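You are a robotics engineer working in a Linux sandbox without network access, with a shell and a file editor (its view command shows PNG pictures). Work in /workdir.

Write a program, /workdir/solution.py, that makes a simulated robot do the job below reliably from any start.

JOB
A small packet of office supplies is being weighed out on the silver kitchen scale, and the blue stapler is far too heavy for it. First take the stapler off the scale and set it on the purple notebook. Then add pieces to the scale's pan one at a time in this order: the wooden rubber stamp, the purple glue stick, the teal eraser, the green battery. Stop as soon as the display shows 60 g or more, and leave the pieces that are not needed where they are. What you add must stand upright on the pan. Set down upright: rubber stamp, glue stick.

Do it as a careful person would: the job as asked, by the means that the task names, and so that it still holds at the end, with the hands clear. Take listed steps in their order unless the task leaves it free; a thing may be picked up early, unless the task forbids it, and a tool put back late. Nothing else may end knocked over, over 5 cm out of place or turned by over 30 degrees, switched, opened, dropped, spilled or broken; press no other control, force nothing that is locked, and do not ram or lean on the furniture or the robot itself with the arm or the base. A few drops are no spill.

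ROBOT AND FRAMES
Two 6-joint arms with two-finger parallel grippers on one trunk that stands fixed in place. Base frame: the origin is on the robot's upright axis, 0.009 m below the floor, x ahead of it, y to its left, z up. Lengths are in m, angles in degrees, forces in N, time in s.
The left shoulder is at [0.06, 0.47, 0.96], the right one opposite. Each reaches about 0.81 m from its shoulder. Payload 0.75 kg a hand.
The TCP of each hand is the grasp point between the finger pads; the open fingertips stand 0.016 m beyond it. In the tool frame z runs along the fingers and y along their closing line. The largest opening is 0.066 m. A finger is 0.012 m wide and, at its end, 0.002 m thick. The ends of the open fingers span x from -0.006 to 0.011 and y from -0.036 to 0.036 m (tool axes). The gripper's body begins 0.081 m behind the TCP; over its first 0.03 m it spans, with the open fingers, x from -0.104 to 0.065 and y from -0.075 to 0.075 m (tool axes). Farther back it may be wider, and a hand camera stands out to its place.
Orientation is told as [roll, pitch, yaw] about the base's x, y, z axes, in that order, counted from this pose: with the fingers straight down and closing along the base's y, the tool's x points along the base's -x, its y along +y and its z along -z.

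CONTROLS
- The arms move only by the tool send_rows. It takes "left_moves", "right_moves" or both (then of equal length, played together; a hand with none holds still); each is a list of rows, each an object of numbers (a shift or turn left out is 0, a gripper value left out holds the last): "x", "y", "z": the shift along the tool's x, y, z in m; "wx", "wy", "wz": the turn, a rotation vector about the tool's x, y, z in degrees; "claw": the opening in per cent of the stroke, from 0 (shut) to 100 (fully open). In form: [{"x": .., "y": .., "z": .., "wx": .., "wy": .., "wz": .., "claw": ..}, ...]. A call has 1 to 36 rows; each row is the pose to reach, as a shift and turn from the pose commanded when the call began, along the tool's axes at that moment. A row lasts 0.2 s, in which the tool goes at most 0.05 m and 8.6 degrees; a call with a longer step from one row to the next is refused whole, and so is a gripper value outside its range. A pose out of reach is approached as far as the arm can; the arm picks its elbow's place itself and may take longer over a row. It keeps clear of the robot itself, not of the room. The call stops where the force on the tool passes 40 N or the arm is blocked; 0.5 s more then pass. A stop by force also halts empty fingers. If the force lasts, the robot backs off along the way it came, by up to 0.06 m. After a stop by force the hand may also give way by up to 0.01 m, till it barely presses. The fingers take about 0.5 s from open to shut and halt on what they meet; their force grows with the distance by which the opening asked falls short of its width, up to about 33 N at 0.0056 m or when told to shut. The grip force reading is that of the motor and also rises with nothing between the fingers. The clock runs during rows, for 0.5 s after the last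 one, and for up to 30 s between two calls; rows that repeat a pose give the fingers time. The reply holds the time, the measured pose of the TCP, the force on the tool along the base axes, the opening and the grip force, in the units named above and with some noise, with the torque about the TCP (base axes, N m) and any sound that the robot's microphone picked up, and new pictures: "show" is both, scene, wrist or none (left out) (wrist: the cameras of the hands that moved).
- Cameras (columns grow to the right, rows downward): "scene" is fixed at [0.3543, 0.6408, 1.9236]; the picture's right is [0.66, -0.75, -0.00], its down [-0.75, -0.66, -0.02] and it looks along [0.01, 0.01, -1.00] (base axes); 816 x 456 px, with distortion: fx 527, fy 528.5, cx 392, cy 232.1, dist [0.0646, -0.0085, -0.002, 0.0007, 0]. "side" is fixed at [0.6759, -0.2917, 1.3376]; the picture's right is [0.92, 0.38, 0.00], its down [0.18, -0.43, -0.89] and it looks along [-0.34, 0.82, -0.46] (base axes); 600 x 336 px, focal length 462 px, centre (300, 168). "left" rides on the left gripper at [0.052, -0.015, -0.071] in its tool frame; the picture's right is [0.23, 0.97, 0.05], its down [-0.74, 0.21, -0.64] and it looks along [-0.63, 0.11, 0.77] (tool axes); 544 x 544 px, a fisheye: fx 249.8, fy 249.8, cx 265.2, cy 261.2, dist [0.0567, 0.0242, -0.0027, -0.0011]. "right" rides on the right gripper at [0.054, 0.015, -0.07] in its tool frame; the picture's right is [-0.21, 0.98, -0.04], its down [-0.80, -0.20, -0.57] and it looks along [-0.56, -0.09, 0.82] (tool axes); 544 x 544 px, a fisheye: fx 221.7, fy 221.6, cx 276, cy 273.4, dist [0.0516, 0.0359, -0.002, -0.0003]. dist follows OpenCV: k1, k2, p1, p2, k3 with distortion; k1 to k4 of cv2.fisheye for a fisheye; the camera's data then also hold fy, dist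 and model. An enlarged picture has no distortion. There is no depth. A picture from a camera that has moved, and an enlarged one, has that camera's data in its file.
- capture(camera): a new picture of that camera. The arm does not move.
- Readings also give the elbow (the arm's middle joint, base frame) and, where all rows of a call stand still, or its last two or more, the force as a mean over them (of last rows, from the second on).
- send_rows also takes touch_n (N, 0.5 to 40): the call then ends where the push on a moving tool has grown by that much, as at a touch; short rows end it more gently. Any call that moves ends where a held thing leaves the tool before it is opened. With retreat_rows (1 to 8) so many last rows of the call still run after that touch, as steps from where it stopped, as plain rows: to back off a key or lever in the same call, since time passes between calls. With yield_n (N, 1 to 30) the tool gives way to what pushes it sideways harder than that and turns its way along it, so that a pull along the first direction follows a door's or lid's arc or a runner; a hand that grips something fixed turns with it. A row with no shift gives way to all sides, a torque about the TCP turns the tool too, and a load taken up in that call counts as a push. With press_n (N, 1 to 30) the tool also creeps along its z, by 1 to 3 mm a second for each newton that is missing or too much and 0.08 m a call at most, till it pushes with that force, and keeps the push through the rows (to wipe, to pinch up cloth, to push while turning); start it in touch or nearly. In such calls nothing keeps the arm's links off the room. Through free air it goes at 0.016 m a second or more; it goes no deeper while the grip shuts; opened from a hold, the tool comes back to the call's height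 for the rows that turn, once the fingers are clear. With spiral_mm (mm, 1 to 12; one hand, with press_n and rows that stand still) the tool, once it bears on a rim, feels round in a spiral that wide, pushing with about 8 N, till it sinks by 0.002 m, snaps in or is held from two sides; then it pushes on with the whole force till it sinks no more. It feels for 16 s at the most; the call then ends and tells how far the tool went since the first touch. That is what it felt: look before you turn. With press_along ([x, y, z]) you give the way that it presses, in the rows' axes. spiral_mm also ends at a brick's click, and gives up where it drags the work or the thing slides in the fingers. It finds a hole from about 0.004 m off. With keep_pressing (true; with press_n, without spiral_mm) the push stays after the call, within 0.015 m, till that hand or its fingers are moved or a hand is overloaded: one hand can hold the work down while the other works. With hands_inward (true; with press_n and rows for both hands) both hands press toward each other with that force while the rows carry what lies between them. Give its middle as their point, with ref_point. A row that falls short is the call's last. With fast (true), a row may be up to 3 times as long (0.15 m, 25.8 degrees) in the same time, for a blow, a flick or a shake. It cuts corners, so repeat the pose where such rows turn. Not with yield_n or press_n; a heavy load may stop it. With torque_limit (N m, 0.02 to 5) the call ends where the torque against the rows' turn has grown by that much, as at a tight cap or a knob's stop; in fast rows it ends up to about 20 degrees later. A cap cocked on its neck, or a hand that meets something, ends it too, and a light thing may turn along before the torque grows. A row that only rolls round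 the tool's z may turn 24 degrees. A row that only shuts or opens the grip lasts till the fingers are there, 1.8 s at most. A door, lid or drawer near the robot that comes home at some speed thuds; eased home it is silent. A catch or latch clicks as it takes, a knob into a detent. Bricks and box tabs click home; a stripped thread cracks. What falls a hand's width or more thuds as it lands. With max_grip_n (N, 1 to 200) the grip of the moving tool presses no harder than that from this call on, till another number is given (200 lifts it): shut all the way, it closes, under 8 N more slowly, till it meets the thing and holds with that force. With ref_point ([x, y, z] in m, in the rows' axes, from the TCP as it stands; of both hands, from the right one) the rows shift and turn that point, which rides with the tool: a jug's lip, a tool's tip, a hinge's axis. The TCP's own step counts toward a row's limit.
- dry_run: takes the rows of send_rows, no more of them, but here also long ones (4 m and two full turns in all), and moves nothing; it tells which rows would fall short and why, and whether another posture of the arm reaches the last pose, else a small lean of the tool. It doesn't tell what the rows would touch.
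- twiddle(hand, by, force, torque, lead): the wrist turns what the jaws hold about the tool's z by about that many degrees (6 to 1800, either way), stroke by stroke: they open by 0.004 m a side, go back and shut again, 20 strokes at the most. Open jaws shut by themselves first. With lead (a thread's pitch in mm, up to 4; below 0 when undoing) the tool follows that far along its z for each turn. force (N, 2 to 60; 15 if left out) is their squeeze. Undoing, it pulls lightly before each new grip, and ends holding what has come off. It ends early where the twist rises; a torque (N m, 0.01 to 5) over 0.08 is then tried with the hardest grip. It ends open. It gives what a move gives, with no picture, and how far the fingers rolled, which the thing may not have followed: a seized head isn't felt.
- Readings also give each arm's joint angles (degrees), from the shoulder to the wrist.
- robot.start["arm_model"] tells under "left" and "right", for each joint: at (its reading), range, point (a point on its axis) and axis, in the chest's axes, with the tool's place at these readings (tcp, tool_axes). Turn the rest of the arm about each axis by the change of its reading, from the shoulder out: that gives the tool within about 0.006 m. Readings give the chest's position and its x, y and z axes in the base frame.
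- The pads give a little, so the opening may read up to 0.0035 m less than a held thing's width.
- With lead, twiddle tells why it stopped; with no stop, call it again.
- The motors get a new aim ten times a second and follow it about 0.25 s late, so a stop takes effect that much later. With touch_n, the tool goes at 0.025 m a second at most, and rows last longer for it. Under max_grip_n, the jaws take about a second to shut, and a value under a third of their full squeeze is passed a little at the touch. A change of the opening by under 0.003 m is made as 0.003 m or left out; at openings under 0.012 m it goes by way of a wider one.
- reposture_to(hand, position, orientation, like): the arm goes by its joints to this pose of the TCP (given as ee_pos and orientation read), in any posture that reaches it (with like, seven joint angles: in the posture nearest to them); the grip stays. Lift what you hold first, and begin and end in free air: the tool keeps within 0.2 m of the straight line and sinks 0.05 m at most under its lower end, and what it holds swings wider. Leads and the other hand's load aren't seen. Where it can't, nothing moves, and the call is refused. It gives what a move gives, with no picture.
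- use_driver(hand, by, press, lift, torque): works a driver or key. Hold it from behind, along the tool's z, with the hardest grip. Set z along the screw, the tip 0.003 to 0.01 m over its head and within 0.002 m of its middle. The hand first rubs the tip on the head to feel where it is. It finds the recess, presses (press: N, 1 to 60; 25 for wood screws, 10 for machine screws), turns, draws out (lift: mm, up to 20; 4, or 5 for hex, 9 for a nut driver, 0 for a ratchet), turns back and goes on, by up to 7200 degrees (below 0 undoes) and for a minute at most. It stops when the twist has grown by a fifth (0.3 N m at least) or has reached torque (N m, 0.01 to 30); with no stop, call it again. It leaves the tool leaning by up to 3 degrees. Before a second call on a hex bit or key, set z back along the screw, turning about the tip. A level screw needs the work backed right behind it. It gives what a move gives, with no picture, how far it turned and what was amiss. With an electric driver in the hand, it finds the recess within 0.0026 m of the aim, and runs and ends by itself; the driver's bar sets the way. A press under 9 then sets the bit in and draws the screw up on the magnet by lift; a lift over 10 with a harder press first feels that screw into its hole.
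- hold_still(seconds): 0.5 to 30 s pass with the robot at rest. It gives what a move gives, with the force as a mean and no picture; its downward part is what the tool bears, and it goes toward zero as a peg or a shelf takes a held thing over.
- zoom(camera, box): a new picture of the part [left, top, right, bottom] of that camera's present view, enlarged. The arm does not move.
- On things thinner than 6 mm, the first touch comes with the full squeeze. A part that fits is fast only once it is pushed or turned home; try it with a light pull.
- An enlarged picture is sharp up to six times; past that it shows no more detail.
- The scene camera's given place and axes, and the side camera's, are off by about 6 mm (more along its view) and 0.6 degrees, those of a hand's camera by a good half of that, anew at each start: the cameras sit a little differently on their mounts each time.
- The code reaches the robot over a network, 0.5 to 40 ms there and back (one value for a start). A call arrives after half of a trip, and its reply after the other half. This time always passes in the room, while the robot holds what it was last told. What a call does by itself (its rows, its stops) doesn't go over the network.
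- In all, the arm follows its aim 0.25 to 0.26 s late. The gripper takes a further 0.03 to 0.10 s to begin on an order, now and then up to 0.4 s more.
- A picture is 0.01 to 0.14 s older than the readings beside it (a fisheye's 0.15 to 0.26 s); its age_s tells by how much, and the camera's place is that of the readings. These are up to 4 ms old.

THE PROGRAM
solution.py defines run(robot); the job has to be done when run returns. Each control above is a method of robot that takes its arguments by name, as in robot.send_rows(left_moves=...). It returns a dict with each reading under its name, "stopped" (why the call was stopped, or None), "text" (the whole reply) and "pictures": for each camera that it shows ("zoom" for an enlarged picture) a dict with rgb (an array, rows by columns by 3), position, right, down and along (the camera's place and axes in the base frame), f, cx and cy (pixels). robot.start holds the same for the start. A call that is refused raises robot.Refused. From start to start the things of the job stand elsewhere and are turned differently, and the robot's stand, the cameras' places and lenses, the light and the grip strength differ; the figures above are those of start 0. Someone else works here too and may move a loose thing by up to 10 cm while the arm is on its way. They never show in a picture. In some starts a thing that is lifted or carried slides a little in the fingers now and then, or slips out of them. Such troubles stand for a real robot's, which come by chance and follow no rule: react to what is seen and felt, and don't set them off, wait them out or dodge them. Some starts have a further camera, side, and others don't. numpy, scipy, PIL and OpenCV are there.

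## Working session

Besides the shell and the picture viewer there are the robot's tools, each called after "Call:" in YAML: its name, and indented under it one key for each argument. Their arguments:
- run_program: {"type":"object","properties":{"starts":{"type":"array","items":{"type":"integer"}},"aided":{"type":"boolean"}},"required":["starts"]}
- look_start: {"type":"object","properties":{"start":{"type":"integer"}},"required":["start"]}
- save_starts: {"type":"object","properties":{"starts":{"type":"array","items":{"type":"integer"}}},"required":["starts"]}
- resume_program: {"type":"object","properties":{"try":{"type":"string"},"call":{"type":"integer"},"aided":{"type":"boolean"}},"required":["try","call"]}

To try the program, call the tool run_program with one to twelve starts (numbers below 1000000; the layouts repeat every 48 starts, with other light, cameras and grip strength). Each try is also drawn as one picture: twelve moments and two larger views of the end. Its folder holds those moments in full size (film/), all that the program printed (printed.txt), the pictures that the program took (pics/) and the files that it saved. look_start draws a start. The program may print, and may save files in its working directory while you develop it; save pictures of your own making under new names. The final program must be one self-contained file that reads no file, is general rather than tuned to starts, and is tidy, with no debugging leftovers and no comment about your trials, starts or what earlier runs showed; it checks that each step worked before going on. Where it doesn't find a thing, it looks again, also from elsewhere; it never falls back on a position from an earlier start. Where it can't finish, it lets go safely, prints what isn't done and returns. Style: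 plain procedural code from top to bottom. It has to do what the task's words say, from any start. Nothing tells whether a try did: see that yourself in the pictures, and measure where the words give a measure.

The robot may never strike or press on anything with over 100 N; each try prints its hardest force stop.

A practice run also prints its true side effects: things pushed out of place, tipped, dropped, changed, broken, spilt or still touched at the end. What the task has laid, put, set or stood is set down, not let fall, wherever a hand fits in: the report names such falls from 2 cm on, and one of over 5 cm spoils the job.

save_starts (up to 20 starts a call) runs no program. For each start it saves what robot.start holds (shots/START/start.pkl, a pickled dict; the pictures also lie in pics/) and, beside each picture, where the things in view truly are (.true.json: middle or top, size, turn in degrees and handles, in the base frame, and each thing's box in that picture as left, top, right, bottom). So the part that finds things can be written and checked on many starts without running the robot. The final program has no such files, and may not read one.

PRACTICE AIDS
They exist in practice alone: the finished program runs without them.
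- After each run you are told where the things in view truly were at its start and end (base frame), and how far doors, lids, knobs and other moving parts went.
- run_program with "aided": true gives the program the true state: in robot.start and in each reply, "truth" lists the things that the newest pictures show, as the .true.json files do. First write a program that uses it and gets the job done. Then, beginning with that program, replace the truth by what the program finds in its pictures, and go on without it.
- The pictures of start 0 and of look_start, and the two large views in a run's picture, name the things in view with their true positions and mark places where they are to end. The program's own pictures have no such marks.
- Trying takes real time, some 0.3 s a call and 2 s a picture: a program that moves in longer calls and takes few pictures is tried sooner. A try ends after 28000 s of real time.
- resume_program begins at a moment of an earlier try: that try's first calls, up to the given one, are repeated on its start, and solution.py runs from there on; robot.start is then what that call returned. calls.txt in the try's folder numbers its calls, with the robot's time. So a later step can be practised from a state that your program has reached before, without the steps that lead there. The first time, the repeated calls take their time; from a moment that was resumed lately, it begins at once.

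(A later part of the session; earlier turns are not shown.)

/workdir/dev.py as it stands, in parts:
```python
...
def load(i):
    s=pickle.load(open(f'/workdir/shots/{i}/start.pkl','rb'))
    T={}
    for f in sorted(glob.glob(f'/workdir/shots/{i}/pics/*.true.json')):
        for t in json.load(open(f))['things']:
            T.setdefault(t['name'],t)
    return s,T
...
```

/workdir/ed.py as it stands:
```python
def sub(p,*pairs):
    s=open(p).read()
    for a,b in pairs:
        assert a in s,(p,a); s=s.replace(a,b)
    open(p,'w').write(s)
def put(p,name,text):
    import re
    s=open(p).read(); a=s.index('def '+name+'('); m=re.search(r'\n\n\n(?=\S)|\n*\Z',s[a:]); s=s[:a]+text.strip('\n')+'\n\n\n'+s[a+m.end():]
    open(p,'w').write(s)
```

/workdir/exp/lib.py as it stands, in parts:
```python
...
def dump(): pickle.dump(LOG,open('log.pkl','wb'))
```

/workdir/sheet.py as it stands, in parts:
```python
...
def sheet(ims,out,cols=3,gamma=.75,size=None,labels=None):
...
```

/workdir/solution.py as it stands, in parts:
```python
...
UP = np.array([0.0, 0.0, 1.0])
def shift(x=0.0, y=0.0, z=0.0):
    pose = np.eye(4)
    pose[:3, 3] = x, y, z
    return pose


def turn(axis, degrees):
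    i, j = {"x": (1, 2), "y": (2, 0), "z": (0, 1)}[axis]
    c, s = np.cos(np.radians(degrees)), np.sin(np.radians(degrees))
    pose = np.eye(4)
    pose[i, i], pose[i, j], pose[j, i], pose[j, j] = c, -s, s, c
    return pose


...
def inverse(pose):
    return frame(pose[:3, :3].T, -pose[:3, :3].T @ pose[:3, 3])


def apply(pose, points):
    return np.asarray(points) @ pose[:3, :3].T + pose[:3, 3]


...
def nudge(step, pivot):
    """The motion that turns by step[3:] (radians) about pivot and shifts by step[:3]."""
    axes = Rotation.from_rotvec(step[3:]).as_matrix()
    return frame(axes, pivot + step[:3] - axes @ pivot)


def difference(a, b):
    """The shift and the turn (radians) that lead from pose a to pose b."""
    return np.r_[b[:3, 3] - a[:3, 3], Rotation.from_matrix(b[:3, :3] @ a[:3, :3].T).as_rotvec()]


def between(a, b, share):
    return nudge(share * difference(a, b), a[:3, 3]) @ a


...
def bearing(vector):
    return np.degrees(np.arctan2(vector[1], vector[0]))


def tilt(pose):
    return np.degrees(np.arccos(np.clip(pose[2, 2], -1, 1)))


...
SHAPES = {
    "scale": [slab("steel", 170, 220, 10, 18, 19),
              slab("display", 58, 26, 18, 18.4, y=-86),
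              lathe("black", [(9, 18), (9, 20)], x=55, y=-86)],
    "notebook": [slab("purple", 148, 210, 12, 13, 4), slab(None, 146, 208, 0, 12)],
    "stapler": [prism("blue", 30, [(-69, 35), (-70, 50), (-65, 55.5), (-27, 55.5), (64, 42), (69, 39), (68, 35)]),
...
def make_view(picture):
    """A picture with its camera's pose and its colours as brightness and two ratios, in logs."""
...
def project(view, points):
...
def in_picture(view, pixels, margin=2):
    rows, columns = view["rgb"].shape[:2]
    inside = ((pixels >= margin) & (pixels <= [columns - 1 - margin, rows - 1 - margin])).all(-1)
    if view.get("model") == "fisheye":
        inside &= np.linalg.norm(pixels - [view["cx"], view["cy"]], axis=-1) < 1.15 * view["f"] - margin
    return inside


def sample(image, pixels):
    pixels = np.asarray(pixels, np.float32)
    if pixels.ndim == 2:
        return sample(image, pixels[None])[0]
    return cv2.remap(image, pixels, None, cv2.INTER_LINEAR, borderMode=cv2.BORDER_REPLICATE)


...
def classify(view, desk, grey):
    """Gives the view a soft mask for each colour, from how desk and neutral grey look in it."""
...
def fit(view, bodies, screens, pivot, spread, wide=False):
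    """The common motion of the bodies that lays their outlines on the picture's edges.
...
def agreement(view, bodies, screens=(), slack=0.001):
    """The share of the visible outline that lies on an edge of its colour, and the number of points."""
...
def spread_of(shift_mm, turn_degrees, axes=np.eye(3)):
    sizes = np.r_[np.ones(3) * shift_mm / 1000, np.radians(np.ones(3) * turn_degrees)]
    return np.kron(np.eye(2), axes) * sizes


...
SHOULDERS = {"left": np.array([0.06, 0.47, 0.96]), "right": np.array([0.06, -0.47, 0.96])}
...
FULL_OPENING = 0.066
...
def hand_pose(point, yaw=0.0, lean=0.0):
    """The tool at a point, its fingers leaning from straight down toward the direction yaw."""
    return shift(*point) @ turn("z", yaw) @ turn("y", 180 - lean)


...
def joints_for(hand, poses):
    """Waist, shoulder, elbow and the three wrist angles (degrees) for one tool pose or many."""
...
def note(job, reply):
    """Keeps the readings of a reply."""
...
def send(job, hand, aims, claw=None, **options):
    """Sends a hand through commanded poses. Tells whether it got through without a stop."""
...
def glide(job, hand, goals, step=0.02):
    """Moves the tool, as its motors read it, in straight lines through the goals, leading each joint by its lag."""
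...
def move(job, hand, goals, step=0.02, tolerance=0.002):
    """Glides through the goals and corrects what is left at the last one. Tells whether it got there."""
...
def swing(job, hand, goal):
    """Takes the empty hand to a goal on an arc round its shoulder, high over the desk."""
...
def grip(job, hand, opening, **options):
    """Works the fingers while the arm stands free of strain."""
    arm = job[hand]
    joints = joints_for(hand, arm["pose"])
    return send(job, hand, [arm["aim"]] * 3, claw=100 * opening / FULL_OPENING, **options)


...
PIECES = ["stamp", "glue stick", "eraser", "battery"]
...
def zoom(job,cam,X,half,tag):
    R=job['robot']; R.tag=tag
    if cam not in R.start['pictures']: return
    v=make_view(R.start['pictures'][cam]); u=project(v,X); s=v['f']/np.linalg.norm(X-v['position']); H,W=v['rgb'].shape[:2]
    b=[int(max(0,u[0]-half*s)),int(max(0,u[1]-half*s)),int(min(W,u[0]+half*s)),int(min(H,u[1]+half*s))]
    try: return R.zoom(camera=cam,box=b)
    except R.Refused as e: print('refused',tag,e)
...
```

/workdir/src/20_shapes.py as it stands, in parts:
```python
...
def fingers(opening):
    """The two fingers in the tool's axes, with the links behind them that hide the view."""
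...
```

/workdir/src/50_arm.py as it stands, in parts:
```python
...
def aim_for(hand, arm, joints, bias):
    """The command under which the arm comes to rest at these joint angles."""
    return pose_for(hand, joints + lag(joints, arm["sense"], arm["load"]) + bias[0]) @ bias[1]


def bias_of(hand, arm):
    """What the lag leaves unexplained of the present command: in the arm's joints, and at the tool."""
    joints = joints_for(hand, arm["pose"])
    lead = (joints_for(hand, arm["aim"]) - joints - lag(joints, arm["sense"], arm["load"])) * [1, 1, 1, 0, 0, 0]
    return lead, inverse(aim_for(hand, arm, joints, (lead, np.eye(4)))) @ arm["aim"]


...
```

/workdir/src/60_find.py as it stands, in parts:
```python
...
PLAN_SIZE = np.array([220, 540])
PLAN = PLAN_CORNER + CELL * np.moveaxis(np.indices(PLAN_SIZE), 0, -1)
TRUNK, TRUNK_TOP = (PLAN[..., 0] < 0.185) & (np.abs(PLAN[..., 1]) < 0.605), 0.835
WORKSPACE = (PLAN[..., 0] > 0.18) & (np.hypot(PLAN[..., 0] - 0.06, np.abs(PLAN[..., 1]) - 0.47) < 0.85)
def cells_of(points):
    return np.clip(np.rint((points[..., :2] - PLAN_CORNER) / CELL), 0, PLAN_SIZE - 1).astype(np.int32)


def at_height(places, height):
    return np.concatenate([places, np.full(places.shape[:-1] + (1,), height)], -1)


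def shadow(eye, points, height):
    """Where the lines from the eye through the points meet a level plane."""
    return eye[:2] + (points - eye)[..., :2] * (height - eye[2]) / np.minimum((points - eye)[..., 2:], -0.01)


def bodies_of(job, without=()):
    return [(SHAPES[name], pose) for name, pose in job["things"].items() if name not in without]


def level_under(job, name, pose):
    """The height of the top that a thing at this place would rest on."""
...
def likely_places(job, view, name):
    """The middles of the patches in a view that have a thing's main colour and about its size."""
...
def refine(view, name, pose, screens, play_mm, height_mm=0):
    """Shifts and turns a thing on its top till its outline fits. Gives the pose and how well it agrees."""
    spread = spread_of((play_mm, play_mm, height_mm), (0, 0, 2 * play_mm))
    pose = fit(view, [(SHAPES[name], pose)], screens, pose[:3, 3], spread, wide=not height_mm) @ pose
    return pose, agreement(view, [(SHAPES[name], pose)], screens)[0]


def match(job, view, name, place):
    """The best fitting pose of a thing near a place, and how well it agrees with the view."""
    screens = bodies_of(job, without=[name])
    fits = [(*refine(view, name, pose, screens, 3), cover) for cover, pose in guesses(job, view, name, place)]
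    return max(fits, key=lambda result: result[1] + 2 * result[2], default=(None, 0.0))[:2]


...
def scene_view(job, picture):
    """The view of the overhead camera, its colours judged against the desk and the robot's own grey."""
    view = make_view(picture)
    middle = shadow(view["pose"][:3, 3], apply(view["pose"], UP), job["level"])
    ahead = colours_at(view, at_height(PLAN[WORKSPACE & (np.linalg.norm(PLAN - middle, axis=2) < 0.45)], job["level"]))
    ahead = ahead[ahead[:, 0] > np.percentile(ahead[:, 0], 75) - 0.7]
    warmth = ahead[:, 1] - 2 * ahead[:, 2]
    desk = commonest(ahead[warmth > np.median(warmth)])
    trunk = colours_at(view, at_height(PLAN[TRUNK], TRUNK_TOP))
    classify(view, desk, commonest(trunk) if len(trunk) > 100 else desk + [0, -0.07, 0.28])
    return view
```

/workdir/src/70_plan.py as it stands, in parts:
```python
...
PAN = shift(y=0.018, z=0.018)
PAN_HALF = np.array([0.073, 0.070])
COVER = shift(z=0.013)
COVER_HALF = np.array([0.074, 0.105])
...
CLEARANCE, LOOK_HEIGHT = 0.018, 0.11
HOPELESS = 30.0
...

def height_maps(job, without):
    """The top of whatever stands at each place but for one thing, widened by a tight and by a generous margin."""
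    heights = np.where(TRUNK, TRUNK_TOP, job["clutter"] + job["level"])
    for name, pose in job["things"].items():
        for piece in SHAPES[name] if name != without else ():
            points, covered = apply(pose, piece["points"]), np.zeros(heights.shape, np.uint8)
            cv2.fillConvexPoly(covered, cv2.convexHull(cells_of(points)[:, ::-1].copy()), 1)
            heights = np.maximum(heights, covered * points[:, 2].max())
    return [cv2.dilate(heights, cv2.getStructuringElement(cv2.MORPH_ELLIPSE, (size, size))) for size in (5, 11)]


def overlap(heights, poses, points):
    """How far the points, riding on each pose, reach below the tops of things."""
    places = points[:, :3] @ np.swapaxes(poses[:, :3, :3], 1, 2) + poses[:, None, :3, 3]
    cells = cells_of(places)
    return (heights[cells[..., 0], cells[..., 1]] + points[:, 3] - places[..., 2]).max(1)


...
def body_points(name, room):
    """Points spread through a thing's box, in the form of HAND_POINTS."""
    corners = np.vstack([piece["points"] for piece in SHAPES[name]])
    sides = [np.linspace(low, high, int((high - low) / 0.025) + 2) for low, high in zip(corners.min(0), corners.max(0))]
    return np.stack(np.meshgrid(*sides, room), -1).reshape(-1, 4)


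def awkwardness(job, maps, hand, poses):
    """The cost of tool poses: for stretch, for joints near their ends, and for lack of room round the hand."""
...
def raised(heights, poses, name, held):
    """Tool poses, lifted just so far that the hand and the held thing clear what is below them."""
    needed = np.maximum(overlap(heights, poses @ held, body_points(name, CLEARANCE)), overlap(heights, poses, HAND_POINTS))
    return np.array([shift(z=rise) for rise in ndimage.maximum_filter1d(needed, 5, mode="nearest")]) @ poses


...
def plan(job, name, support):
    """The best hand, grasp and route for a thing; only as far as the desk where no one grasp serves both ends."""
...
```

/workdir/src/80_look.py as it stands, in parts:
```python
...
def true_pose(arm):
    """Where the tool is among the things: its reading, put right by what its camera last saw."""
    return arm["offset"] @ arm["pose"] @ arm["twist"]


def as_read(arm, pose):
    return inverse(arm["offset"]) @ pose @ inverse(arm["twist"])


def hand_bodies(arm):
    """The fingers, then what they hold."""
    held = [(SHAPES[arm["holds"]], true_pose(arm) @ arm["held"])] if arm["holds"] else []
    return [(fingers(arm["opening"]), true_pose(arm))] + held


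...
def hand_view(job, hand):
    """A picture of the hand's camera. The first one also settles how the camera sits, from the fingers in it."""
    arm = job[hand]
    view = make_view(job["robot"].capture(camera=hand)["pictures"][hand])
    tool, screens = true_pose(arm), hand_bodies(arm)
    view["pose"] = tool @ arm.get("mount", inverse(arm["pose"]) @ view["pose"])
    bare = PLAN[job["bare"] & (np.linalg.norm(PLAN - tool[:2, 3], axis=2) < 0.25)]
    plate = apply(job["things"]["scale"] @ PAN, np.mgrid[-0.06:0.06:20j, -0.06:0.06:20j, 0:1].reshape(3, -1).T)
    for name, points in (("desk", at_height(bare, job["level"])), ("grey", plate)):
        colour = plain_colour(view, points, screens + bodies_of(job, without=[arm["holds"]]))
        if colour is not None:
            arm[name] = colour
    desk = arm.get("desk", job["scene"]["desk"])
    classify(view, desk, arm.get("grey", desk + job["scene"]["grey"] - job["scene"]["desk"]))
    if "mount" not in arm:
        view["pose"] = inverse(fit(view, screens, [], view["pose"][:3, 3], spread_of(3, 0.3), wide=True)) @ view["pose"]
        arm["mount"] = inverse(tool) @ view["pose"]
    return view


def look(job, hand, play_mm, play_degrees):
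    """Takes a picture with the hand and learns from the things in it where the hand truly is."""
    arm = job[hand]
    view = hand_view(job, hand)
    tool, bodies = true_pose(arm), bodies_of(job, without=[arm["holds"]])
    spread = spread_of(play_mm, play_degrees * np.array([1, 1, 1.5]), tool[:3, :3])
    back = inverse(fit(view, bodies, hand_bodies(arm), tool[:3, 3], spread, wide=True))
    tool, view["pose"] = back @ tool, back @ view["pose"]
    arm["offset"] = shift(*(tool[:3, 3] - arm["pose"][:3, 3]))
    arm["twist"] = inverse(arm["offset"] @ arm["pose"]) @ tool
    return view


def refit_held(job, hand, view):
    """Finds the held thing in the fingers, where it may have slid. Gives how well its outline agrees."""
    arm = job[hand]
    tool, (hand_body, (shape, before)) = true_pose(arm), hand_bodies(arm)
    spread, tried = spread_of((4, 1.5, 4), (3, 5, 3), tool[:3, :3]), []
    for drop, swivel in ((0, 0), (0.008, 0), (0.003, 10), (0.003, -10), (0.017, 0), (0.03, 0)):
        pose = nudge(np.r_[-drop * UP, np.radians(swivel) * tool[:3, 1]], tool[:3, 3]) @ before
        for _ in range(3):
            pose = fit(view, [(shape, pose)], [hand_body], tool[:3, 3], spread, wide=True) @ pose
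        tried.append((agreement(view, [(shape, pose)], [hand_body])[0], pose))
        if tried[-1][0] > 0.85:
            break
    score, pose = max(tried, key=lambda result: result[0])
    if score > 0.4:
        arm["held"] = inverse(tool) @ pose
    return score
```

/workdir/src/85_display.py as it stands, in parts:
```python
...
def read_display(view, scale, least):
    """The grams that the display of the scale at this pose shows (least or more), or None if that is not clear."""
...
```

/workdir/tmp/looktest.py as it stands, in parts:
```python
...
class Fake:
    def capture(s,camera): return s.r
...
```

```bash
cd /workdir && python - <<'E'
from ed import *
put('src/70_plan.py','height_maps','''
def footprint(points):
    covered = np.zeros(PLAN_SIZE, np.uint8)
    return cv2.fillConvexPoly(covered, cv2.convexHull(cells_of(points)[:, ::-1].copy()), 1) > 0


def height_maps(job, name):
    """The top of whatever stands round one thing, widened by a tight and by a generous margin."""
    heights = np.where(TRUNK, TRUNK_TOP, job["clutter"] + job["level"])
    for shape, pose in bodies_of(job, without=[name]):
        for piece in shape:
            points = apply(pose, piece["points"])
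            heights = np.maximum(heights, footprint(points) * points[:, 2].max())
    pose = job["things"][name]
    own = ndimage.binary_dilation(footprint(apply(pose, body_points(name, 0)[:, :3])))
    discs = [cv2.getStructuringElement(cv2.MORPH_ELLIPSE, (size, size)) for size in (5, 11)]
    return [np.where(own, level_under(job, name, pose), cv2.dilate(heights, disc)) for disc in discs]
''')
sub('src/60_find.py',('view = make_view(picture)','view = make_view(picture, "scene")'))
sub('src/80_look.py',('["pictures"][hand])','["pictures"][hand], hand)'))
put('src/80_look.py','look','''
def look(job, hand, play_mm, play_degrees):
    """Takes a picture with the hand and learns from the things in it where the hand truly is."""
    arm = job[hand]
    view = hand_view(job, hand)
    tool, bodies, screens = true_pose(arm), bodies_of(job, without=[arm["holds"]]), hand_bodies(arm)
    spread = spread_of(play_mm, play_degrees * np.array([1, 1, 1.5]), tool[:3, :3])
    motion = fit(view, bodies, screens, tool[:3, 3], spread, wide=True)
    view["score"] = agreement(view, [(shape, motion @ pose) for shape, pose in bodies], screens)[0]
    if view["score"] > 0.3:
        tool, view["pose"] = inverse(motion) @ tool, inverse(motion) @ view["pose"]
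        arm["offset"] = shift(*(tool[:3, 3] - arm["pose"][:3, 3]))
        arm["twist"] = inverse(arm["offset"] @ arm["pose"]) @ tool
    return view


def sight(job, hand, view, name):
    """A standing thing's pose as the hand's camera sees it, or None if it is not where it was."""
    pose, score = refine(view, name, job["things"][name], hand_bodies(job[hand]) + bodies_of(job, [name, job[hand]["holds"]]), 2)
    return pose if score > 0.4 else None
''')
put('src/80_look.py','refit_held','''
def refit_held(job, hand, view):
    """Checks that the held thing still sits in the fingers as it did, and finds it anew if it has slid."""
    arm = job[hand]
    tool, (hand_body, (shape, before)) = true_pose(arm), hand_bodies(arm)
    unchanged = agreement(view, [(shape, before)], [hand_body])[0]
    best = unchanged + 0.1
    for drop, swivel in ((0, 0), (0.008, 0), (0.003, 10), (0.003, -10), (0.016, 0), (0.024, 0), (0.032, 0)):
        if max(unchanged, best - 0.1) > min(arm["match"] - 0.12, 0.75):
            break
        pose = nudge(np.r_[-drop * UP, np.radians(swivel) * tool[:3, 1]], tool[:3, 3]) @ before
        for sideways in (0.1, 0.5):
            spread = spread_of((3, sideways, 3), (sideways, 4, sideways), tool[:3, :3])
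            pose = fit(view, [(shape, pose)], [hand_body], tool[:3, 3], spread, wide=True) @ pose
        score = agreement(view, [(shape, pose)], [hand_body])[0] - 3 * drop
        if score > max(best, 0.4):
            best, arm["held"] = score, inverse(tool) @ pose
    return unchanged, best
''')
E
cat > src/88_survey.py <<'E'
# ---------------------------------------------------------------- surveying the desk

# Waist angles at which the folded right and left arm leave the overhead camera a clear view.
PARKINGS = [(-35, 35), (-35, -80), (80, 35)]


def park(job):
    for hand, waist in zip(("right", "left"), PARKINGS[job["parking"]]):
        goal = shift(*SHOULDERS[hand]) @ turn("z", waist) @ hand_pose((0.24, 0, 0.1))
        for _ in range(2):
            if np.linalg.norm(difference(job[hand]["pose"], goal)[:3]) > 0.03:
                swing(job, hand, goal)


def zoomed(job, view, point, half):
    """An enlarged picture of what lies within half of a point in a view."""
    middle, size = project(view, point), half * view["f"] / np.linalg.norm(point - view["pose"][:3, 3])
    limits = np.array(view["rgb"].shape[1::-1])
    box = np.r_[np.clip(middle - size, 0, limits - 30), np.clip(middle + size, 30, limits)].astype(int).tolist()
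    closer = make_view(job["robot"].zoom(camera=view["camera"], box=box)["pictures"]["zoom"])
    closer["pose"] = view["pose"] @ inverse(view["given"]) @ closer["given"]
    classify(closer, view["desk"], view["grey"])
    return closer


def find(job, view, name):
    """Looks closely at the likely places of a thing in a view, and notes where it stands."""
    best, span = 0.5, np.linalg.norm(np.ptp(body_points(name, 0), axis=0))
    for place in likely_places(job, view, name):
        closer = zoomed(job, view, place, 0.5 * span + 0.03)
        pose, score = match(job, closer, name, place)
        if score and "bare" not in job and name == "scale":
            pose, score = refine(closer, name, pose, [], 10, height_mm=20)
        if score > best:
            best, job["things"][name] = score, pose
        if score > 0.7:
            break


def map_clutter(job, view):
    """Marks what is bare desk, and gives all that is neither desk nor a known thing a height to keep clear of."""
    known = np.zeros(view["rgb"].shape[:2], np.uint8)
    for shape, pose in bodies_of(job):
        corners = project(view, apply(pose, np.vstack([piece["points"] for piece in shape])))
        cv2.fillConvexPoly(known, cv2.convexHull(np.rint(corners).astype(np.int32)), 1)
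    unknown = 1 - cv2.dilate(known, np.ones((9, 9)))
    ground, above = (project(view, at_height(PLAN, job["level"] + height)) for height in (0.005, 0.05))
    other = (1 - view["masks"]["desk"]) * unknown
    low = ndimage.binary_opening(sample(other, ground) > 0.6, np.ones((2, 2)))
    tall = ndimage.binary_opening(ndimage.binary_closing(sample(other, above) > 0.6), np.ones((9, 9)))
    tall &= cv2.blur(sample(other * view["masks"]["black"], above), (11, 11)) > 0.15
    job["clutter"] = np.maximum(0.015 * low, 0.088 * tall)
    job["bare"] = (sample(view["masks"]["desk"] * unknown, ground) > 0.5) & in_picture(view, ground) & WORKSPACE


def view_from_hand(job, point):
    """Takes the better placed hand to where its camera sees a point on the desk, and gives that view."""
    maps, options = height_maps(job, "scale"), []
    for hand, shoulder in SHOULDERS.items():
        yaw, backs = bearing(point - shoulder), np.arange(0.06, 0.3, 0.03)
        poses = np.array([hand_pose((*point[:2], job["level"] + 0.17), yaw, 10) @ shift(x=back) for back in backs])
        poses[:, 2, 3] = job["level"] + 0.17
        costs = awkwardness(job, maps, hand, poses) + 10 * backs
        options.append((costs.min(), hand, poses[costs.argmin()]))
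    cost, hand, pose = min(options, key=lambda option: option[0])
    park(job)
    if cost < HOPELESS:
        swing(job, hand, pose)
    return look(job, hand, 8, 3)


def survey(job, needed):
    """Finds the things anew from overhead: with the arms parked otherwise, then with a hand, if one is missing."""
    first = job["parking"]
    for attempt in range(len(PARKINGS) + 1):
        job["parking"], job["things"] = (first + attempt) % len(PARKINGS), {}
        park(job)
        view = job["scene"] = scene_view(job, job["robot"].capture(camera="scene")["pictures"]["scene"])
        for name in SHAPES:
            find(job, view, name)
            job["level"] = job["things"]["scale"][2, 3] if "scale" in job["things"] else job["level"]
        if "scale" in job["things"]:
            map_clutter(job, view)
        if set(needed) <= set(job["things"]):
            return True
    for x, y in ((0, 0), (0.2, -0.15), (0, -0.25), (-0.2, -0.1)) if "scale" in job["things"] else ():
        view = view_from_hand(job, apply(job["things"]["scale"], (x, y, 0)))
        for name in set(needed) - set(job["things"]):
            find(job, view, name)
        if set(needed) <= set(job["things"]):
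            return True
    return False


def weigh(job, least):
    """Reads the display from overhead, else with a hand. Gives None if it can't be read."""
    scale = job["things"]["scale"]
    display = apply(scale, SHAPES["scale"][1]["middle"])
    for aside in (None, None, 0.0, 0.05):
        park(job)
        view = job["scene"] if aside is None else view_from_hand(job, display + aside * scale[:3, 0])
        grams = read_display(zoomed(job, view, display, 0.045), scale, least)
        if grams is not None:
            return grams
    return None


E
cat > src/90_handle.py <<'E'
# ---------------------------------------------------------------- taking, carrying and setting down

WIDTHS = {"stapler": 0.031, "stamp": 0.031, "glue stick": 0.024, "eraser": 0.022, "battery": 0.014}


def holding(arm):
    return abs(arm["opening"] + 0.002 - WIDTHS[arm["holds"]]) < 0.5 * WIDTHS[arm["holds"]]


def take(job, name, way):
    """Steers the open hand onto a thing by its camera and grips it. Tells whether it holds it."""
    hand, grasp = way["hand"], inverse(way["held"])
    arm = job[hand]
    if not swing(job, hand, as_read(arm, shift(z=LOOK_HEIGHT) @ way["route"][0])):
        return False
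    for height, play in ((0.06, (8, 3)), (0, (3, 1.5)), (0, (2, 1))):
        pose = sight(job, hand, look(job, hand, *play), name)
        if pose is None:
            return False
        goal = as_read(arm, shift(z=height) @ pose @ grasp)
        if np.linalg.norm((goal - arm["pose"])[:3, 3]) > 0.0025 and not move(job, hand, [goal], 0.01, 0.002 + height / 30):
            return False
    if not grip(job, hand, 0) or abs(arm["opening"] - WIDTHS[name]) > 0.007:
        return False
    tool = true_pose(arm)
    gripped = apply(pose @ grasp, np.zeros(3))
    askew = np.arcsin(pose[:3, int(name == "stapler")] @ tool[:3, 1]) if name in ("stapler", "eraser") else 0.0
    centred = nudge(np.r_[tool[:3, 1] * ((tool[:3, 3] - gripped) @ tool[:3, 1]) * [1, 1, 0], 0, 0, 0], gripped) @ pose
    turns = [nudge(np.r_[0, 0, 0, angle * UP], tool[:3, 3]) @ centred for angle in (askew, -askew)]
    pose = min(turns, key=lambda turned: abs(turned[:3, int(name == "stapler")] @ tool[:3, 1]))
    arm.update(holds=name, held=inverse(tool) @ pose)
    view = look(job, hand, 2, 1)
    pose, arm["match"] = refine(view, name, pose, hand_bodies(arm)[:1], 1.5)
    arm["held"] = inverse(true_pose(arm)) @ pose
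    return True


def righted(job, way):
    """The tool's pose at the route's end, changed so that the thing stands as planned however it sits in the fingers."""
    arm, put = job[way["hand"]], way["route"][-1]
    wanted, actual = put @ way["held"], put @ arm["held"]
    lean = Rotation.align_vectors([UP], [actual[:3, :3] @ wanted[2, :3]])[0].as_rotvec()
    shares = np.linspace(1, 0, 6)
    poses = np.array([nudge(np.r_[(wanted - actual)[:3, 3], share * lean], actual[:3, 3]) @ put for share in shares])
    costs = np.minimum(awkwardness(job, way["maps"], way["hand"], poses), 200) + 100 * (1 - shares) * np.linalg.norm(lean)
    return poses[costs.argmin()]


def carry(job, name, way):
    """Lifts the thing a little and carries it along its route, watching how it sits. Tells whether it is still held."""
    hand, count = way["hand"], len(way["route"])
    arm = job[hand]
    for leg in [[0]] + np.array_split(np.arange(count), count // 7 + 1):
        change = inverse(way["route"][-1]) @ righted(job, way)
        poses = way["route"] @ np.array([between(np.eye(4), change, share) for share in np.linspace(0, 1, count)])
        poses = raised(way["maps"][0], poses, name, arm["held"])[leg]
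        if not move(job, hand, [as_read(arm, pose) for pose in poses], 0.014, 0.005) or not holding(arm):
            return False
        refit_held(job, hand, look(job, hand, 3, 1.5))
    return True


def lower(job, hand, goal):
    """Sinks in small steps over a goal till the held thing bears, then takes the strain off the arm."""
    arm, stalls = job[hand], 0
    bias = bias_of(hand, arm)
    for _ in range(40):
        height = arm["pose"][2, 3]
        if not glide(job, hand, [shift(z=height - 0.004 - goal[2, 3]) @ goal], 0.003):
            return
        stalls = stalls + 1 if height - arm["pose"][2, 3] < 0.0015 else 0
        if stalls > (arm["pose"][2, 3] - goal[2, 3]) // 0.006 >= -9 and stalls or stalls > 2 or height < goal[2, 3] - 0.02:
            break
    arm.update(sense=np.zeros(6), load=0.0)
    send(job, hand, [aim_for(hand, arm, joints_for(hand, arm["pose"]), bias)] * 2)


def set_down(job, way):
    """Brings the held thing down at the route's end, standing straight."""
    hand = way["hand"]
    arm = job[hand]
    for _ in range(3):
        goal = as_read(arm, shift(z=0.01) @ righted(job, way))
        gap = difference(arm["pose"], goal)
        if np.linalg.norm(gap[:3]) < 0.004 and np.linalg.norm(gap[3:]) < 0.03:
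            break
        move(job, hand, [goal], 0.006, 0.003)
        if not holding(arm):
            return
        refit_held(job, hand, look(job, hand, 2, 1))
    lower(job, hand, as_read(arm, righted(job, way)))


def let_go(job, hand):
    """Opens the hand and takes it straight up."""
    arm = job[hand]
    for _ in range(3):
        if arm["opening"] < FULL_OPENING - 0.004:
            grip(job, hand, FULL_OPENING)
    arm.update(holds=None, load=0.0)
    glide(job, hand, [shift(z=0.07) @ arm["pose"]], 0.01)


def put_down_here(job, hand):
    """Sets whatever a hand holds down on what is below it."""
    arm = job[hand]
    if arm["holds"] and holding(arm):
        gap = overlap(height_maps(job, arm["holds"])[0], (true_pose(arm) @ arm["held"])[None], body_points(arm["holds"], 0))
        lower(job, hand, shift(z=gap[0]) @ arm["pose"])


def transfer(job, name, support):
    """One go at bringing a thing to its support. Tells whether there was a way to try."""
    way = plan(job, name, support)
    if way is None:
        return False
    hand = way["hand"]
    park(job)
    if not take(job, name, way):
        job[hand].update(offset=np.eye(4), twist=np.eye(4))
    elif carry(job, name, way):
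        set_down(job, way)
    else:
        put_down_here(job, hand)
    let_go(job, hand)
    return True


E
cat > src/95_run.py <<'E'
# ---------------------------------------------------------------- the job


def begin(robot):
    job = {"robot": robot, "things": {}, "level": 0.75, "left": {}, "right": {}}
    note(job, robot.start)
    for hand in SHOULDERS:
        job[hand].update(aim=job[hand]["pose"] @ shift(z=-0.005), sense=np.array([0, 1, 0.6, 0, 0, 0]), load=0.0,
                         offset=np.eye(4), twist=np.eye(4), holds=None)
    camera = robot.start["pictures"]["scene"]
    job["eye"] = np.array(camera["position"])
    job["parking"] = int(shadow(job["eye"], job["eye"] + camera["along"], job["level"])[1] > 0.25)
    return job


def stands_on(job, name, support):
    """Whether a thing is well on the notebook, or upright and wholly on the scale's pan."""
    if name not in job["things"]:
        return False
    top, half = (PAN, PAN_HALF + 0.002) if support == "scale" else (COVER, COVER_HALF + 0.02)
    pose = inverse(job["things"][support] @ top) @ job["things"][name]
    corners = apply(pose, np.vstack([piece["points"] for piece in SHAPES[name]]))
    return (np.abs(corners[:, :2]) < half).all() and (support != "scale" or tilt(pose) < 10)


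def work(job):
    """Looks, does the first step that is not done, and looks again. Gives what is left undone, or None."""
    steps, weights = [("stapler", "notebook")], [0]
    for _ in range(16):
        needed = ["scale", "notebook"] + [name for name, _ in steps]
        if not survey(job, needed):
            return "can't find the " + ", ".join(name for name in needed if name not in job["things"])
        if all(stands_on(job, *step) for step in steps):
            weights.append(weigh(job, weights[-1]))
            if weights[-1] is None:
                return "can't read the display"
            print(f"The display shows {weights[-1]} g.")
            if weights[-1] >= ENOUGH:
                return None
            if len(steps) > len(PIECES):
                return "all pieces together weigh too little"
            steps.append((PIECES[len(steps) - 1], "scale"))
        name, support = next((step for step in steps if not stands_on(job, *step)), steps[-1])
        if name in job["things"] and not transfer(job, name, support):
            return f"there is no way to bring the {name} onto the {support}"
    return f"the {name} does not stand on the {support}"


def run(robot):
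    job = begin(robot)
    try:
        undone = work(job)
    except robot.Refused as refusal:
        undone = f"a call was refused ({refusal})"
        for hand in SHOULDERS:
            if job[hand]["holds"]:
                put_down_here(job, hand)
                let_go(job, hand)
    park(job)
    print(f"The packet is not weighed out: {undone}." if undone else "Done.")
E
cat > exp/spy.py <<'E'


import pickle, traceback
LOG=[]; TXT=[]; JOB={}
def say(*a): TXT.append('%3d '%len(LOG)+' '.join(str(x) for x in a))
def mm(v): return (np.asarray(v)*1000).round().astype(int)
class Spy:
    def __init__(s,r): s.r=r; s.start=r.start; s.Refused=r.Refused; s.tag=''
    def __getattr__(s,n):
        def f(**k):
            r=getattr(s.r,n)(**k); LOG.append((s.tag,n,k,r))
            if r.get('stopped') or 'out of reach' in r['text']: print('STOP',len(LOG)-1,s.tag,(r['stopped'] or 'reach')[:40]); say('STOP',r['stopped'])
            return r
        return f
def snap(job):
    return {'things':dict(job['things']),'level':job['level'],'left':dict(job['left']),'right':dict(job['right'])}
def hook(name,after=None,tag=False):
    f=globals()[name]
    def g(*a,**k):
        if tag: old=JOB['spy'].tag; JOB['spy'].tag=name
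        before=snap(a[0]) if name in('look','refit_held') else None
        r=f(*a,**k)
        if before: LOG[-1][3]['before_'+name]=before; LOG[-1][3]['args_'+name]=a[1:] if name=='look' else None
        if tag: JOB['spy'].tag=old
        if after: after(r,*a)
        return r
    globals()[name]=g
def _look(v,job,h,*a):
    LOG[-1][3].update(state=snap(job),view={k:v[k] for k in('pose','desk','grey','score')}); arm=job[h]
    say('look',h[0],'%.2f'%v['score'],mm(arm['offset'][:3,3]),np.degrees(difference(np.eye(4),arm['twist'])[3:]).round().astype(int))
def _refit(r,job,h,v):
    LOG[-1][3].update(state=snap(job)); arm=job[h]; Q=true_pose(arm)@arm['held']; d=difference(LOG[-1][3]['before_refit_held'][h]['held'],arm['held'])
    TXT[-1]+=' held %.2f %.2f/%.2f tilt %.0f h %.0f o %.1f'%(arm['match'],*r,tilt(Q),1000*(Q[2,3]-job['level']),1000*arm['opening'])+(' SLID %s %s'%(mm(d[:3]),np.degrees(d[3:]).round()) if np.abs(d).max()>1e-6 else '')
def _refine(r,v,n,*a): JOB['last']=r[1]
def _sight(r,job,h,v,n): TXT[-1]+=' sight %s %.2f %s'%(n,JOB['last'],None if r is None else mm((r-job['things'][n])[:2,3]))
def _survey(r,job,needed):
    LOG[-1][3].update(survey=snap(job),clutter=job.get('clutter'),bare=job.get('bare'),scene={k:job['scene'][k] for k in('desk','grey')})
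    say('survey',r,'L%.3f'%job['level'],JOB.pop('sc',''),' '.join('%s%s%s'%(n[:5],mm(p[:2,3]),'' if tilt(p)<9 else 'L') for n,p in job['things'].items()))
def _match(r,job,v,n,pl): JOB['sc']=JOB.get('sc','')+'%s%.0f '%(n[0]+n[3],100*r[1]); LOG[-1][3].update(match=(n,pl,r))
def _plan(b,job,n,sup):
    say('PLAN',n,b and '%s c%.1f lean %.0f to %s'%(b['hand'],b['cost'],180-tilt(b['route'][0]),mm((b['route'][-1]@b['held'])[:3,3])))
    JOB['line'].append('%s %s'%(n[:5],b and '%s%.0f'%(b['hand'][0],b['cost'])))
def _flag(name):
    def f(r,*a):
        if not r: say('FAIL',name); JOB['line'].append('X%s@%d'%(name,len(LOG)))
    return f
def _lower(r,job,h,goal): g=1000*(job[h]['pose'][2,3]-goal[2,3]); say('lowered gap %.1f'%g); JOB['line'].append('g%.0f'%g)
hook('look',_look); hook('refit_held',_refit); hook('refine',_refine); hook('sight',_sight); hook('survey',_survey,True); hook('match',_match); hook('plan',_plan)
hook('take',_flag('take'),True); hook('carry',_flag('carry'),True); hook('set_down',None,True); hook('lower',_lower,True); hook('let_go',None,True); hook('park',None,True)
hook('view_from_hand',lambda r,*a: JOB['line'].append('HANDVIEW'),True)
hook('weigh',lambda r,*a: (say('weigh',r),JOB['line'].append('=%s |'%r)),True)
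_run=run; _print=print
def print(*a):
    if not str(a[0]).startswith('The display'): JOB['line'].append(' '.join(map(str,a)))
def run(robot):
    JOB.update(spy=Spy(robot),line=[]); LOG.append(('start','start',{},robot.start))
    try: _run(JOB['spy'])
    finally:
        _print(' '.join(JOB['line'])); open('trace.txt','w').write('\n'.join(TXT)); pickle.dump(LOG,open('log.pkl','wb'))
E
cat > mk.sh <<'E'
#!/bin/sh
cd /workdir; cat src/*.py $1 > solution.py; python -c "import solution"
E
chmod +x mk.sh; ./mk.sh exp/spy.py; df -h /workdir | tail -1; du -sh runs
python - <<'E'
from dev import *
ims=[]
for s in (0,1,3,4,6,7,9,16):
    L=pickle.load(open(f'runs/007_start{s}/log.pkl','rb')); D={t:r for t,n,k,r in L if n in('capture','zoom')}
    job={'level':.75,'things':{}}; v=scene_view(job,D['scene 0']['pictures']['scene'])
    import dev; dev.zoomed=lambda job,view,p,h: view
    for n in SHAPES:
        find(job,v,n); job['level']=job['things']['scale'][2,3]
    map_clutter(job,v)
    im=sample(v['rgb'],project(v,at_height(PLAN,job['level'])))[...,::-1].copy()
    im[job['clutter']>.01,1]=220; im[job['clutter']>.05]=(0,0,220)
    c=cells_of(job['things']['scale'][:3,3])[1]
    ims.append(cv2.resize(im[::-1,c-100:c+100][:180,::-1],None,fx=1.5,fy=1.5)); print(s,[n for n in SHAPES if n not in job['things']])
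sheet(ims,'tmp/a.png',4)
E
```

```text
/dev/vda        252G  3.1G   79G   4% /
1.2G	runs
0 []
1 []
3 []
4 []
6 []
7 []
9 []
16 []
```

View /workdir/tmp/a.png

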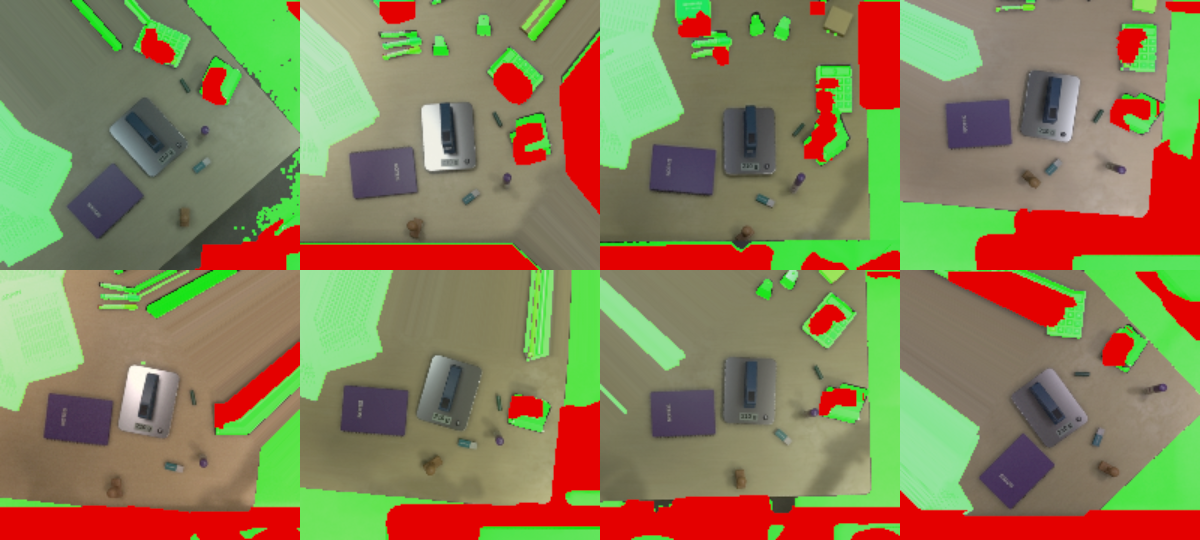

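```bash
cd /workdir && python - <<'E'
from ed import *
sub('src/88_survey.py',('''above), (11, 11)) > 0.15
''','''above), (21, 21)) > 0.04
    tall &= ~ndimage.binary_dilation(TRUNK, iterations=9)
'''))
E
./mk.sh exp/spy.py
```

```text
(no output)
```

Call:
run_program:
  starts: [96,97,99,105]

```text
start 96: the program ran to its end; ended at 184 s after 169 calls; force stops 0; side effects: none; picture: runs/008_start96/film.png
truly, at the start (base frame, m): stapler middle [0.546, 0.789, 0.793], turned -48.0 degrees; notebook middle [0.321, 0.919, 0.765], turned 43.0 degrees; rubber stamp middle [0.27, 0.659, 0.798], turned 178.0 degrees; kitchen scale pan top [0.546, 0.789, 0.777], turned -48.0 degrees; glue stick middle [0.541, 0.597, 0.807], turned 84.0 degrees; stapler arm middle [0.541, 0.785, 0.816], turned to -0.0 degrees (shut 0.0, open 6.0)
truly, at the end (base frame, m): stapler middle [0.327, 0.919, 0.788], turned 12.0 degrees; notebook middle [0.321, 0.919, 0.765], turned 43.0 degrees; rubber stamp middle [0.515, 0.802, 0.816], turned -152.0 degrees; kitchen scale pan top [0.546, 0.789, 0.777], turned -48.0 degrees; glue stick middle [0.545, 0.727, 0.825], turned 98.0 degrees
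truly, parts that move: stapler arm turns from 0 (shut) to 6 (open) degrees: -0 at the start, -0 to -0 on the way, -0 at the end; punch lever turns from 0 (shut) to 30 (open) degrees: -0 at the start, -0 to -0 on the way, -0 at the end; kitchen scale tare button slides from 0 (shut) to 2 (open) mm: -0 at the start, -0 to -0 on the way, -0 at the end; clear key slides from 0 (shut) to 2 (open) mm: -0 at the start, -0 to -0 on the way, -0 at the end; silver clip jaw turns from 0 (shut) to 30 (open) degrees: -0 at the start, -0 to -0 on the way, -0 at the end; one key slides from 0 (shut) to 2 (open) mm: -0 at the start, -0 to -0 on the way, -0 at the end; four key slides from 0 (shut) to 2 (open) mm: -0 at the start, -0 to -0 on the way, -0 at the end; zero key slides from 0 (shut) to 2 (open) mm: -0 at the start, -0 to -0 on the way, -0 at the end
stapl l2 g-0 =0 | stamp l3 g0 =45 | glue  l1 g2 glue  l8 Xtake@151 =85 | Done.

start 97: the program ran to its end; ended at 219 s after 208 calls; force stops 0; side effects: none; picture: runs/008_start97/film.png
truly, at the start (base frame, m): stapler middle [0.549, -0.007, 0.778], turned -86.0 degrees; notebook middle [0.417, 0.208, 0.751], turned -174.0 degrees; rubber stamp middle [0.232, 0.098, 0.783], turned -15.0 degrees; kitchen scale pan top [0.549, -0.007, 0.762], turned -86.0 degrees; glue stick middle [0.374, -0.197, 0.793], turned 172.0 degrees; kitchen scale tare button middle [0.449, -0.069, 0.763], slid to -0.0 (shut 0.0, open 0.002); eraser middle [0.336, -0.082, 0.75], turned -53.0 degrees; punch lever middle [0.526, -0.276, 0.81], turned to -0.0 degrees (shut 0.0, open 30.0); punch pins middle [0.494, -0.286, 0.786], slid to -0.0 (shut 0.0, open 0.008); stapler arm middle [0.542, -0.008, 0.801], turned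 to -0.0 degrees (shut 0.0, open 6.0); hole punch middle [0.517, -0.279, 0.768], turned -74.0 degrees; kitchen scale middle [0.531, -0.009, 0.753], turned -86.0 degrees; battery middle [0.592, -0.169, 0.751], turned -62.0 degrees; clear key middle [0.672, -0.246, 0.76], slid to -0.0 (shut 0.0, open 0.002); one key middle [0.689, -0.227, 0.76], slid to -0.0 (shut 0.0, open 0.002); four key middle [0.706, -0.208, 0.76], slid to -0.0 (shut 0.0, open 0.002)
truly, at the end (base frame, m): stapler middle [0.416, 0.206, 0.773], turned -24.0 degrees; notebook middle [0.417, 0.208, 0.751], turned -174.0 degrees; rubber stamp middle [0.542, 0.022, 0.801], turned 95.0 degrees; kitchen scale pan top [0.549, -0.007, 0.762], turned -86.0 degrees; glue stick middle [0.508, -0.055, 0.811], turned 147.0 degrees
truly, parts that move: kitchen scale tare button slides from 0 (shut) to 2 (open) mm: -0 at the start, -0 to -0 on the way, -0 at the end; punch lever turns from 0 (shut) to 30 (open) degrees: -0 at the start, -0 to -0 on the way, -0 at the end; punch pins slides from 0 (shut) to 8 (open) mm: -0 at the start, -0 to -0 on the way, -0 at the end; stapler arm turns from 0 (shut) to 6 (open) degrees: -0 at the start, -0 to -0 on the way, -0 at the end; clear key slides from 0 (shut) to 2 (open) mm: -0 at the start, -0 to -0 on the way, -0 at the end; one key slides from 0 (shut) to 2 (open) mm: -0 at the start, -0 to -0 on the way, -0 at the end; four key slides from 0 (shut) to 2 (open) mm: -0 at the start, -0 to -0 on the way, -0 at the end; seven key slides from 0 (shut) to 2 (open) mm: -0 at the start, -0 to -0 on the way, -0 at the end
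stapl l7 Xtake@25 stapl l7 STOP 57 carry stopped in row 6 (left hand): the held t Xcarry@58 stapl l1 g1 =0 | stamp l5 g-1 =45 | glue  r3 g0 glue  None The packet is not weighed out: there is no way to bring the glue stick onto the scale.

start 99: the program ran to its end; ended at 441 s after 328 calls; force stops 0; side effects: none; picture: runs/008_start99/film.png
truly, at the start (base frame, m): stapler middle [0.543, -0.011, 0.777], turned -89.0 degrees; notebook middle [0.432, 0.211, 0.75], turned -5.0 degrees; rubber stamp middle [0.215, 0.006, 0.782], turned -52.0 degrees; kitchen scale pan top [0.543, -0.011, 0.761], turned -89.0 degrees; glue stick middle [0.367, -0.157, 0.792], turned -110.0 degrees; eraser middle [0.33, -0.062, 0.749], turned -115.0 degrees; kitchen scale tare button middle [0.439, -0.067, 0.762], slid to -0.0 (shut 0.0, open 0.002); punch lever middle [0.529, -0.262, 0.809], turned to -0.0 degrees (shut 0.0, open 30.0); punch pins middle [0.502, -0.282, 0.785], slid to -0.0 (shut 0.0, open 0.008); stapler arm middle [0.536, -0.011, 0.8], turned to -0.0 degrees (shut 0.0, open 6.0); hole punch middle [0.521, -0.268, 0.767], turned -53.0 degrees; kitchen scale middle [0.525, -0.011, 0.752], turned -89.0 degrees; battery middle [0.565, -0.175, 0.75], turned -131.0 degrees; clear key middle [0.643, -0.258, 0.759], slid to -0.0 (shut 0.0, open 0.002); zero key middle [0.643, -0.285, 0.759], slid to -0.0 (shut 0.0, open 0.002); equals key middle [0.644, -0.312, 0.759], slid to -0.0 (shut 0.0, open 0.002)
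truly, at the end (base frame, m): stapler middle [0.436, 0.207, 0.772], turned -40.0 degrees; notebook middle [0.432, 0.211, 0.75], turned -5.0 degrees; rubber stamp middle [0.555, 0.02, 0.8], turned 72.0 degrees; kitchen scale pan top [0.543, -0.011, 0.761], turned -89.0 degrees; glue stick middle [0.514, -0.055, 0.81], turned -109.0 degrees
truly, parts that move: kitchen scale tare button slides from 0 (shut) to 2 (open) mm: -0 at the start, -0 to -0 on the way, -0 at the end; punch lever turns from 0 (shut) to 30 (open) degrees: -0 at the start, -0 to -0 on the way, -0 at the end; punch pins slides from 0 (shut) to 8 (open) mm: -0 at the start, -0 to -0 on the way, -0 at the end; stapler arm turns from 0 (shut) to 6 (open) degrees: -0 at the start, -0 to -0 on the way, -0 at the end; clear key slides from 0 (shut) to 2 (open) mm: -0 at the start, -0 to -0 on the way, -0 at the end; zero key slides from 0 (shut) to 2 (open) mm: -0 at the start, -0 to -0 on the way, -0 at the end; equals key slides from 0 (shut) to 2 (open) mm: -0 at the start, -0 to -0 on the way, -0 at the end; one key slides from 0 (shut) to 2 (open) mm: -0 at the start, -0 to -0 on the way, -0 at the end
stapl l6 g1 =0 | stamp l8 g-1 =45 | glue  r2 g1 glue  l24 Xtake@133 glue  l24 Xtake@149 glue  l24 Xtake@165 glue  l24 Xtake@181 glue  l27 Xtake@195 glue  l24 Xtake@211 glue  l24 Xtake@228 glue  l24 Xtake@244 glue  l24 Xtake@260 glue  l24 Xtake@276 glue  l24 Xtake@292 glue  l24 Xtake@309 glue  l24 Xtake@326 The packet is not weighed out: the glue stick does not stand on the scale.

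start 105: the program ran to its end; ended at 145 s after 131 calls; force stops 0; side effects: none; picture: runs/008_start105/film.png
truly, at the start (base frame, m): stapler middle [0.607, -0.05, 0.776], turned -92.0 degrees; notebook middle [0.512, 0.172, 0.748], turned 3.0 degrees; rubber stamp middle [0.297, -0.019, 0.781], turned -174.0 degrees; kitchen scale pan top [0.607, -0.05, 0.76], turned -92.0 degrees; glue stick middle [0.512, -0.24, 0.79], turned -148.0 degrees; eraser middle [0.437, -0.161, 0.748], turned -132.0 degrees; kitchen scale tare button middle [0.501, -0.101, 0.761], slid to -0.0 (shut 0.0, open 0.002); punch pins middle [0.522, -0.353, 0.784], slid to -0.0 (shut 0.0, open 0.008); punch lever middle [0.554, -0.361, 0.807], turned to -0.0 degrees (shut 0.0, open 30.0); stapler arm middle [0.6, -0.049, 0.799], turned to -0.0 degrees (shut 0.0, open 6.0); kitchen scale middle [0.589, -0.049, 0.751], turned -92.0 degrees; hole punch middle [0.545, -0.358, 0.765], turned -103.0 degrees; battery middle [0.652, -0.279, 0.749], turned -62.0 degrees
truly, at the end (base frame, m): stapler middle [0.518, 0.127, 0.771], turned -52.0 degrees; notebook middle [0.512, 0.172, 0.748], turned 3.0 degrees; rubber stamp middle [0.58, -0.048, 0.799], turned 103.0 degrees; kitchen scale pan top [0.607, -0.05, 0.76], turned -92.0 degrees; glue stick middle [0.65, -0.094, 0.808], turned -70.0 degrees
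truly, parts that move: kitchen scale tare button slides from 0 (shut) to 2 (open) mm: -0 at the start, -0 to -0 on the way, -0 at the end; punch pins slides from 0 (shut) to 8 (open) mm: -0 at the start, -0 to -0 on the way, -0 at the end; punch lever turns from 0 (shut) to 30 (open) degrees: -0 at the start, -0 to -0 on the way, -0 at the end; stapler arm turns from 0 (shut) to 6 (open) degrees: -0 at the start, -0 to -0 on the way, -0 at the end; clear key slides from 0 (shut) to 2 (open) mm: -0 at the start, -0 to -0 on the way, -0 at the end; zero key slides from 0 (shut) to 2 (open) mm: -0 at the start, -0 to -0 on the way, -0 at the end; equals key slides from 0 (shut) to 2 (open) mm: -0 at the start, -0 to -0 on the way, -0 at the end; plus key slides from 0 (shut) to 2 (open) mm: -0 at the start, -0 to -0 on the way, -0 at the end
stapl r13 g4 =0 | stamp r6 g-0 =45 | glue  r8 g1 =85 | Done.
```

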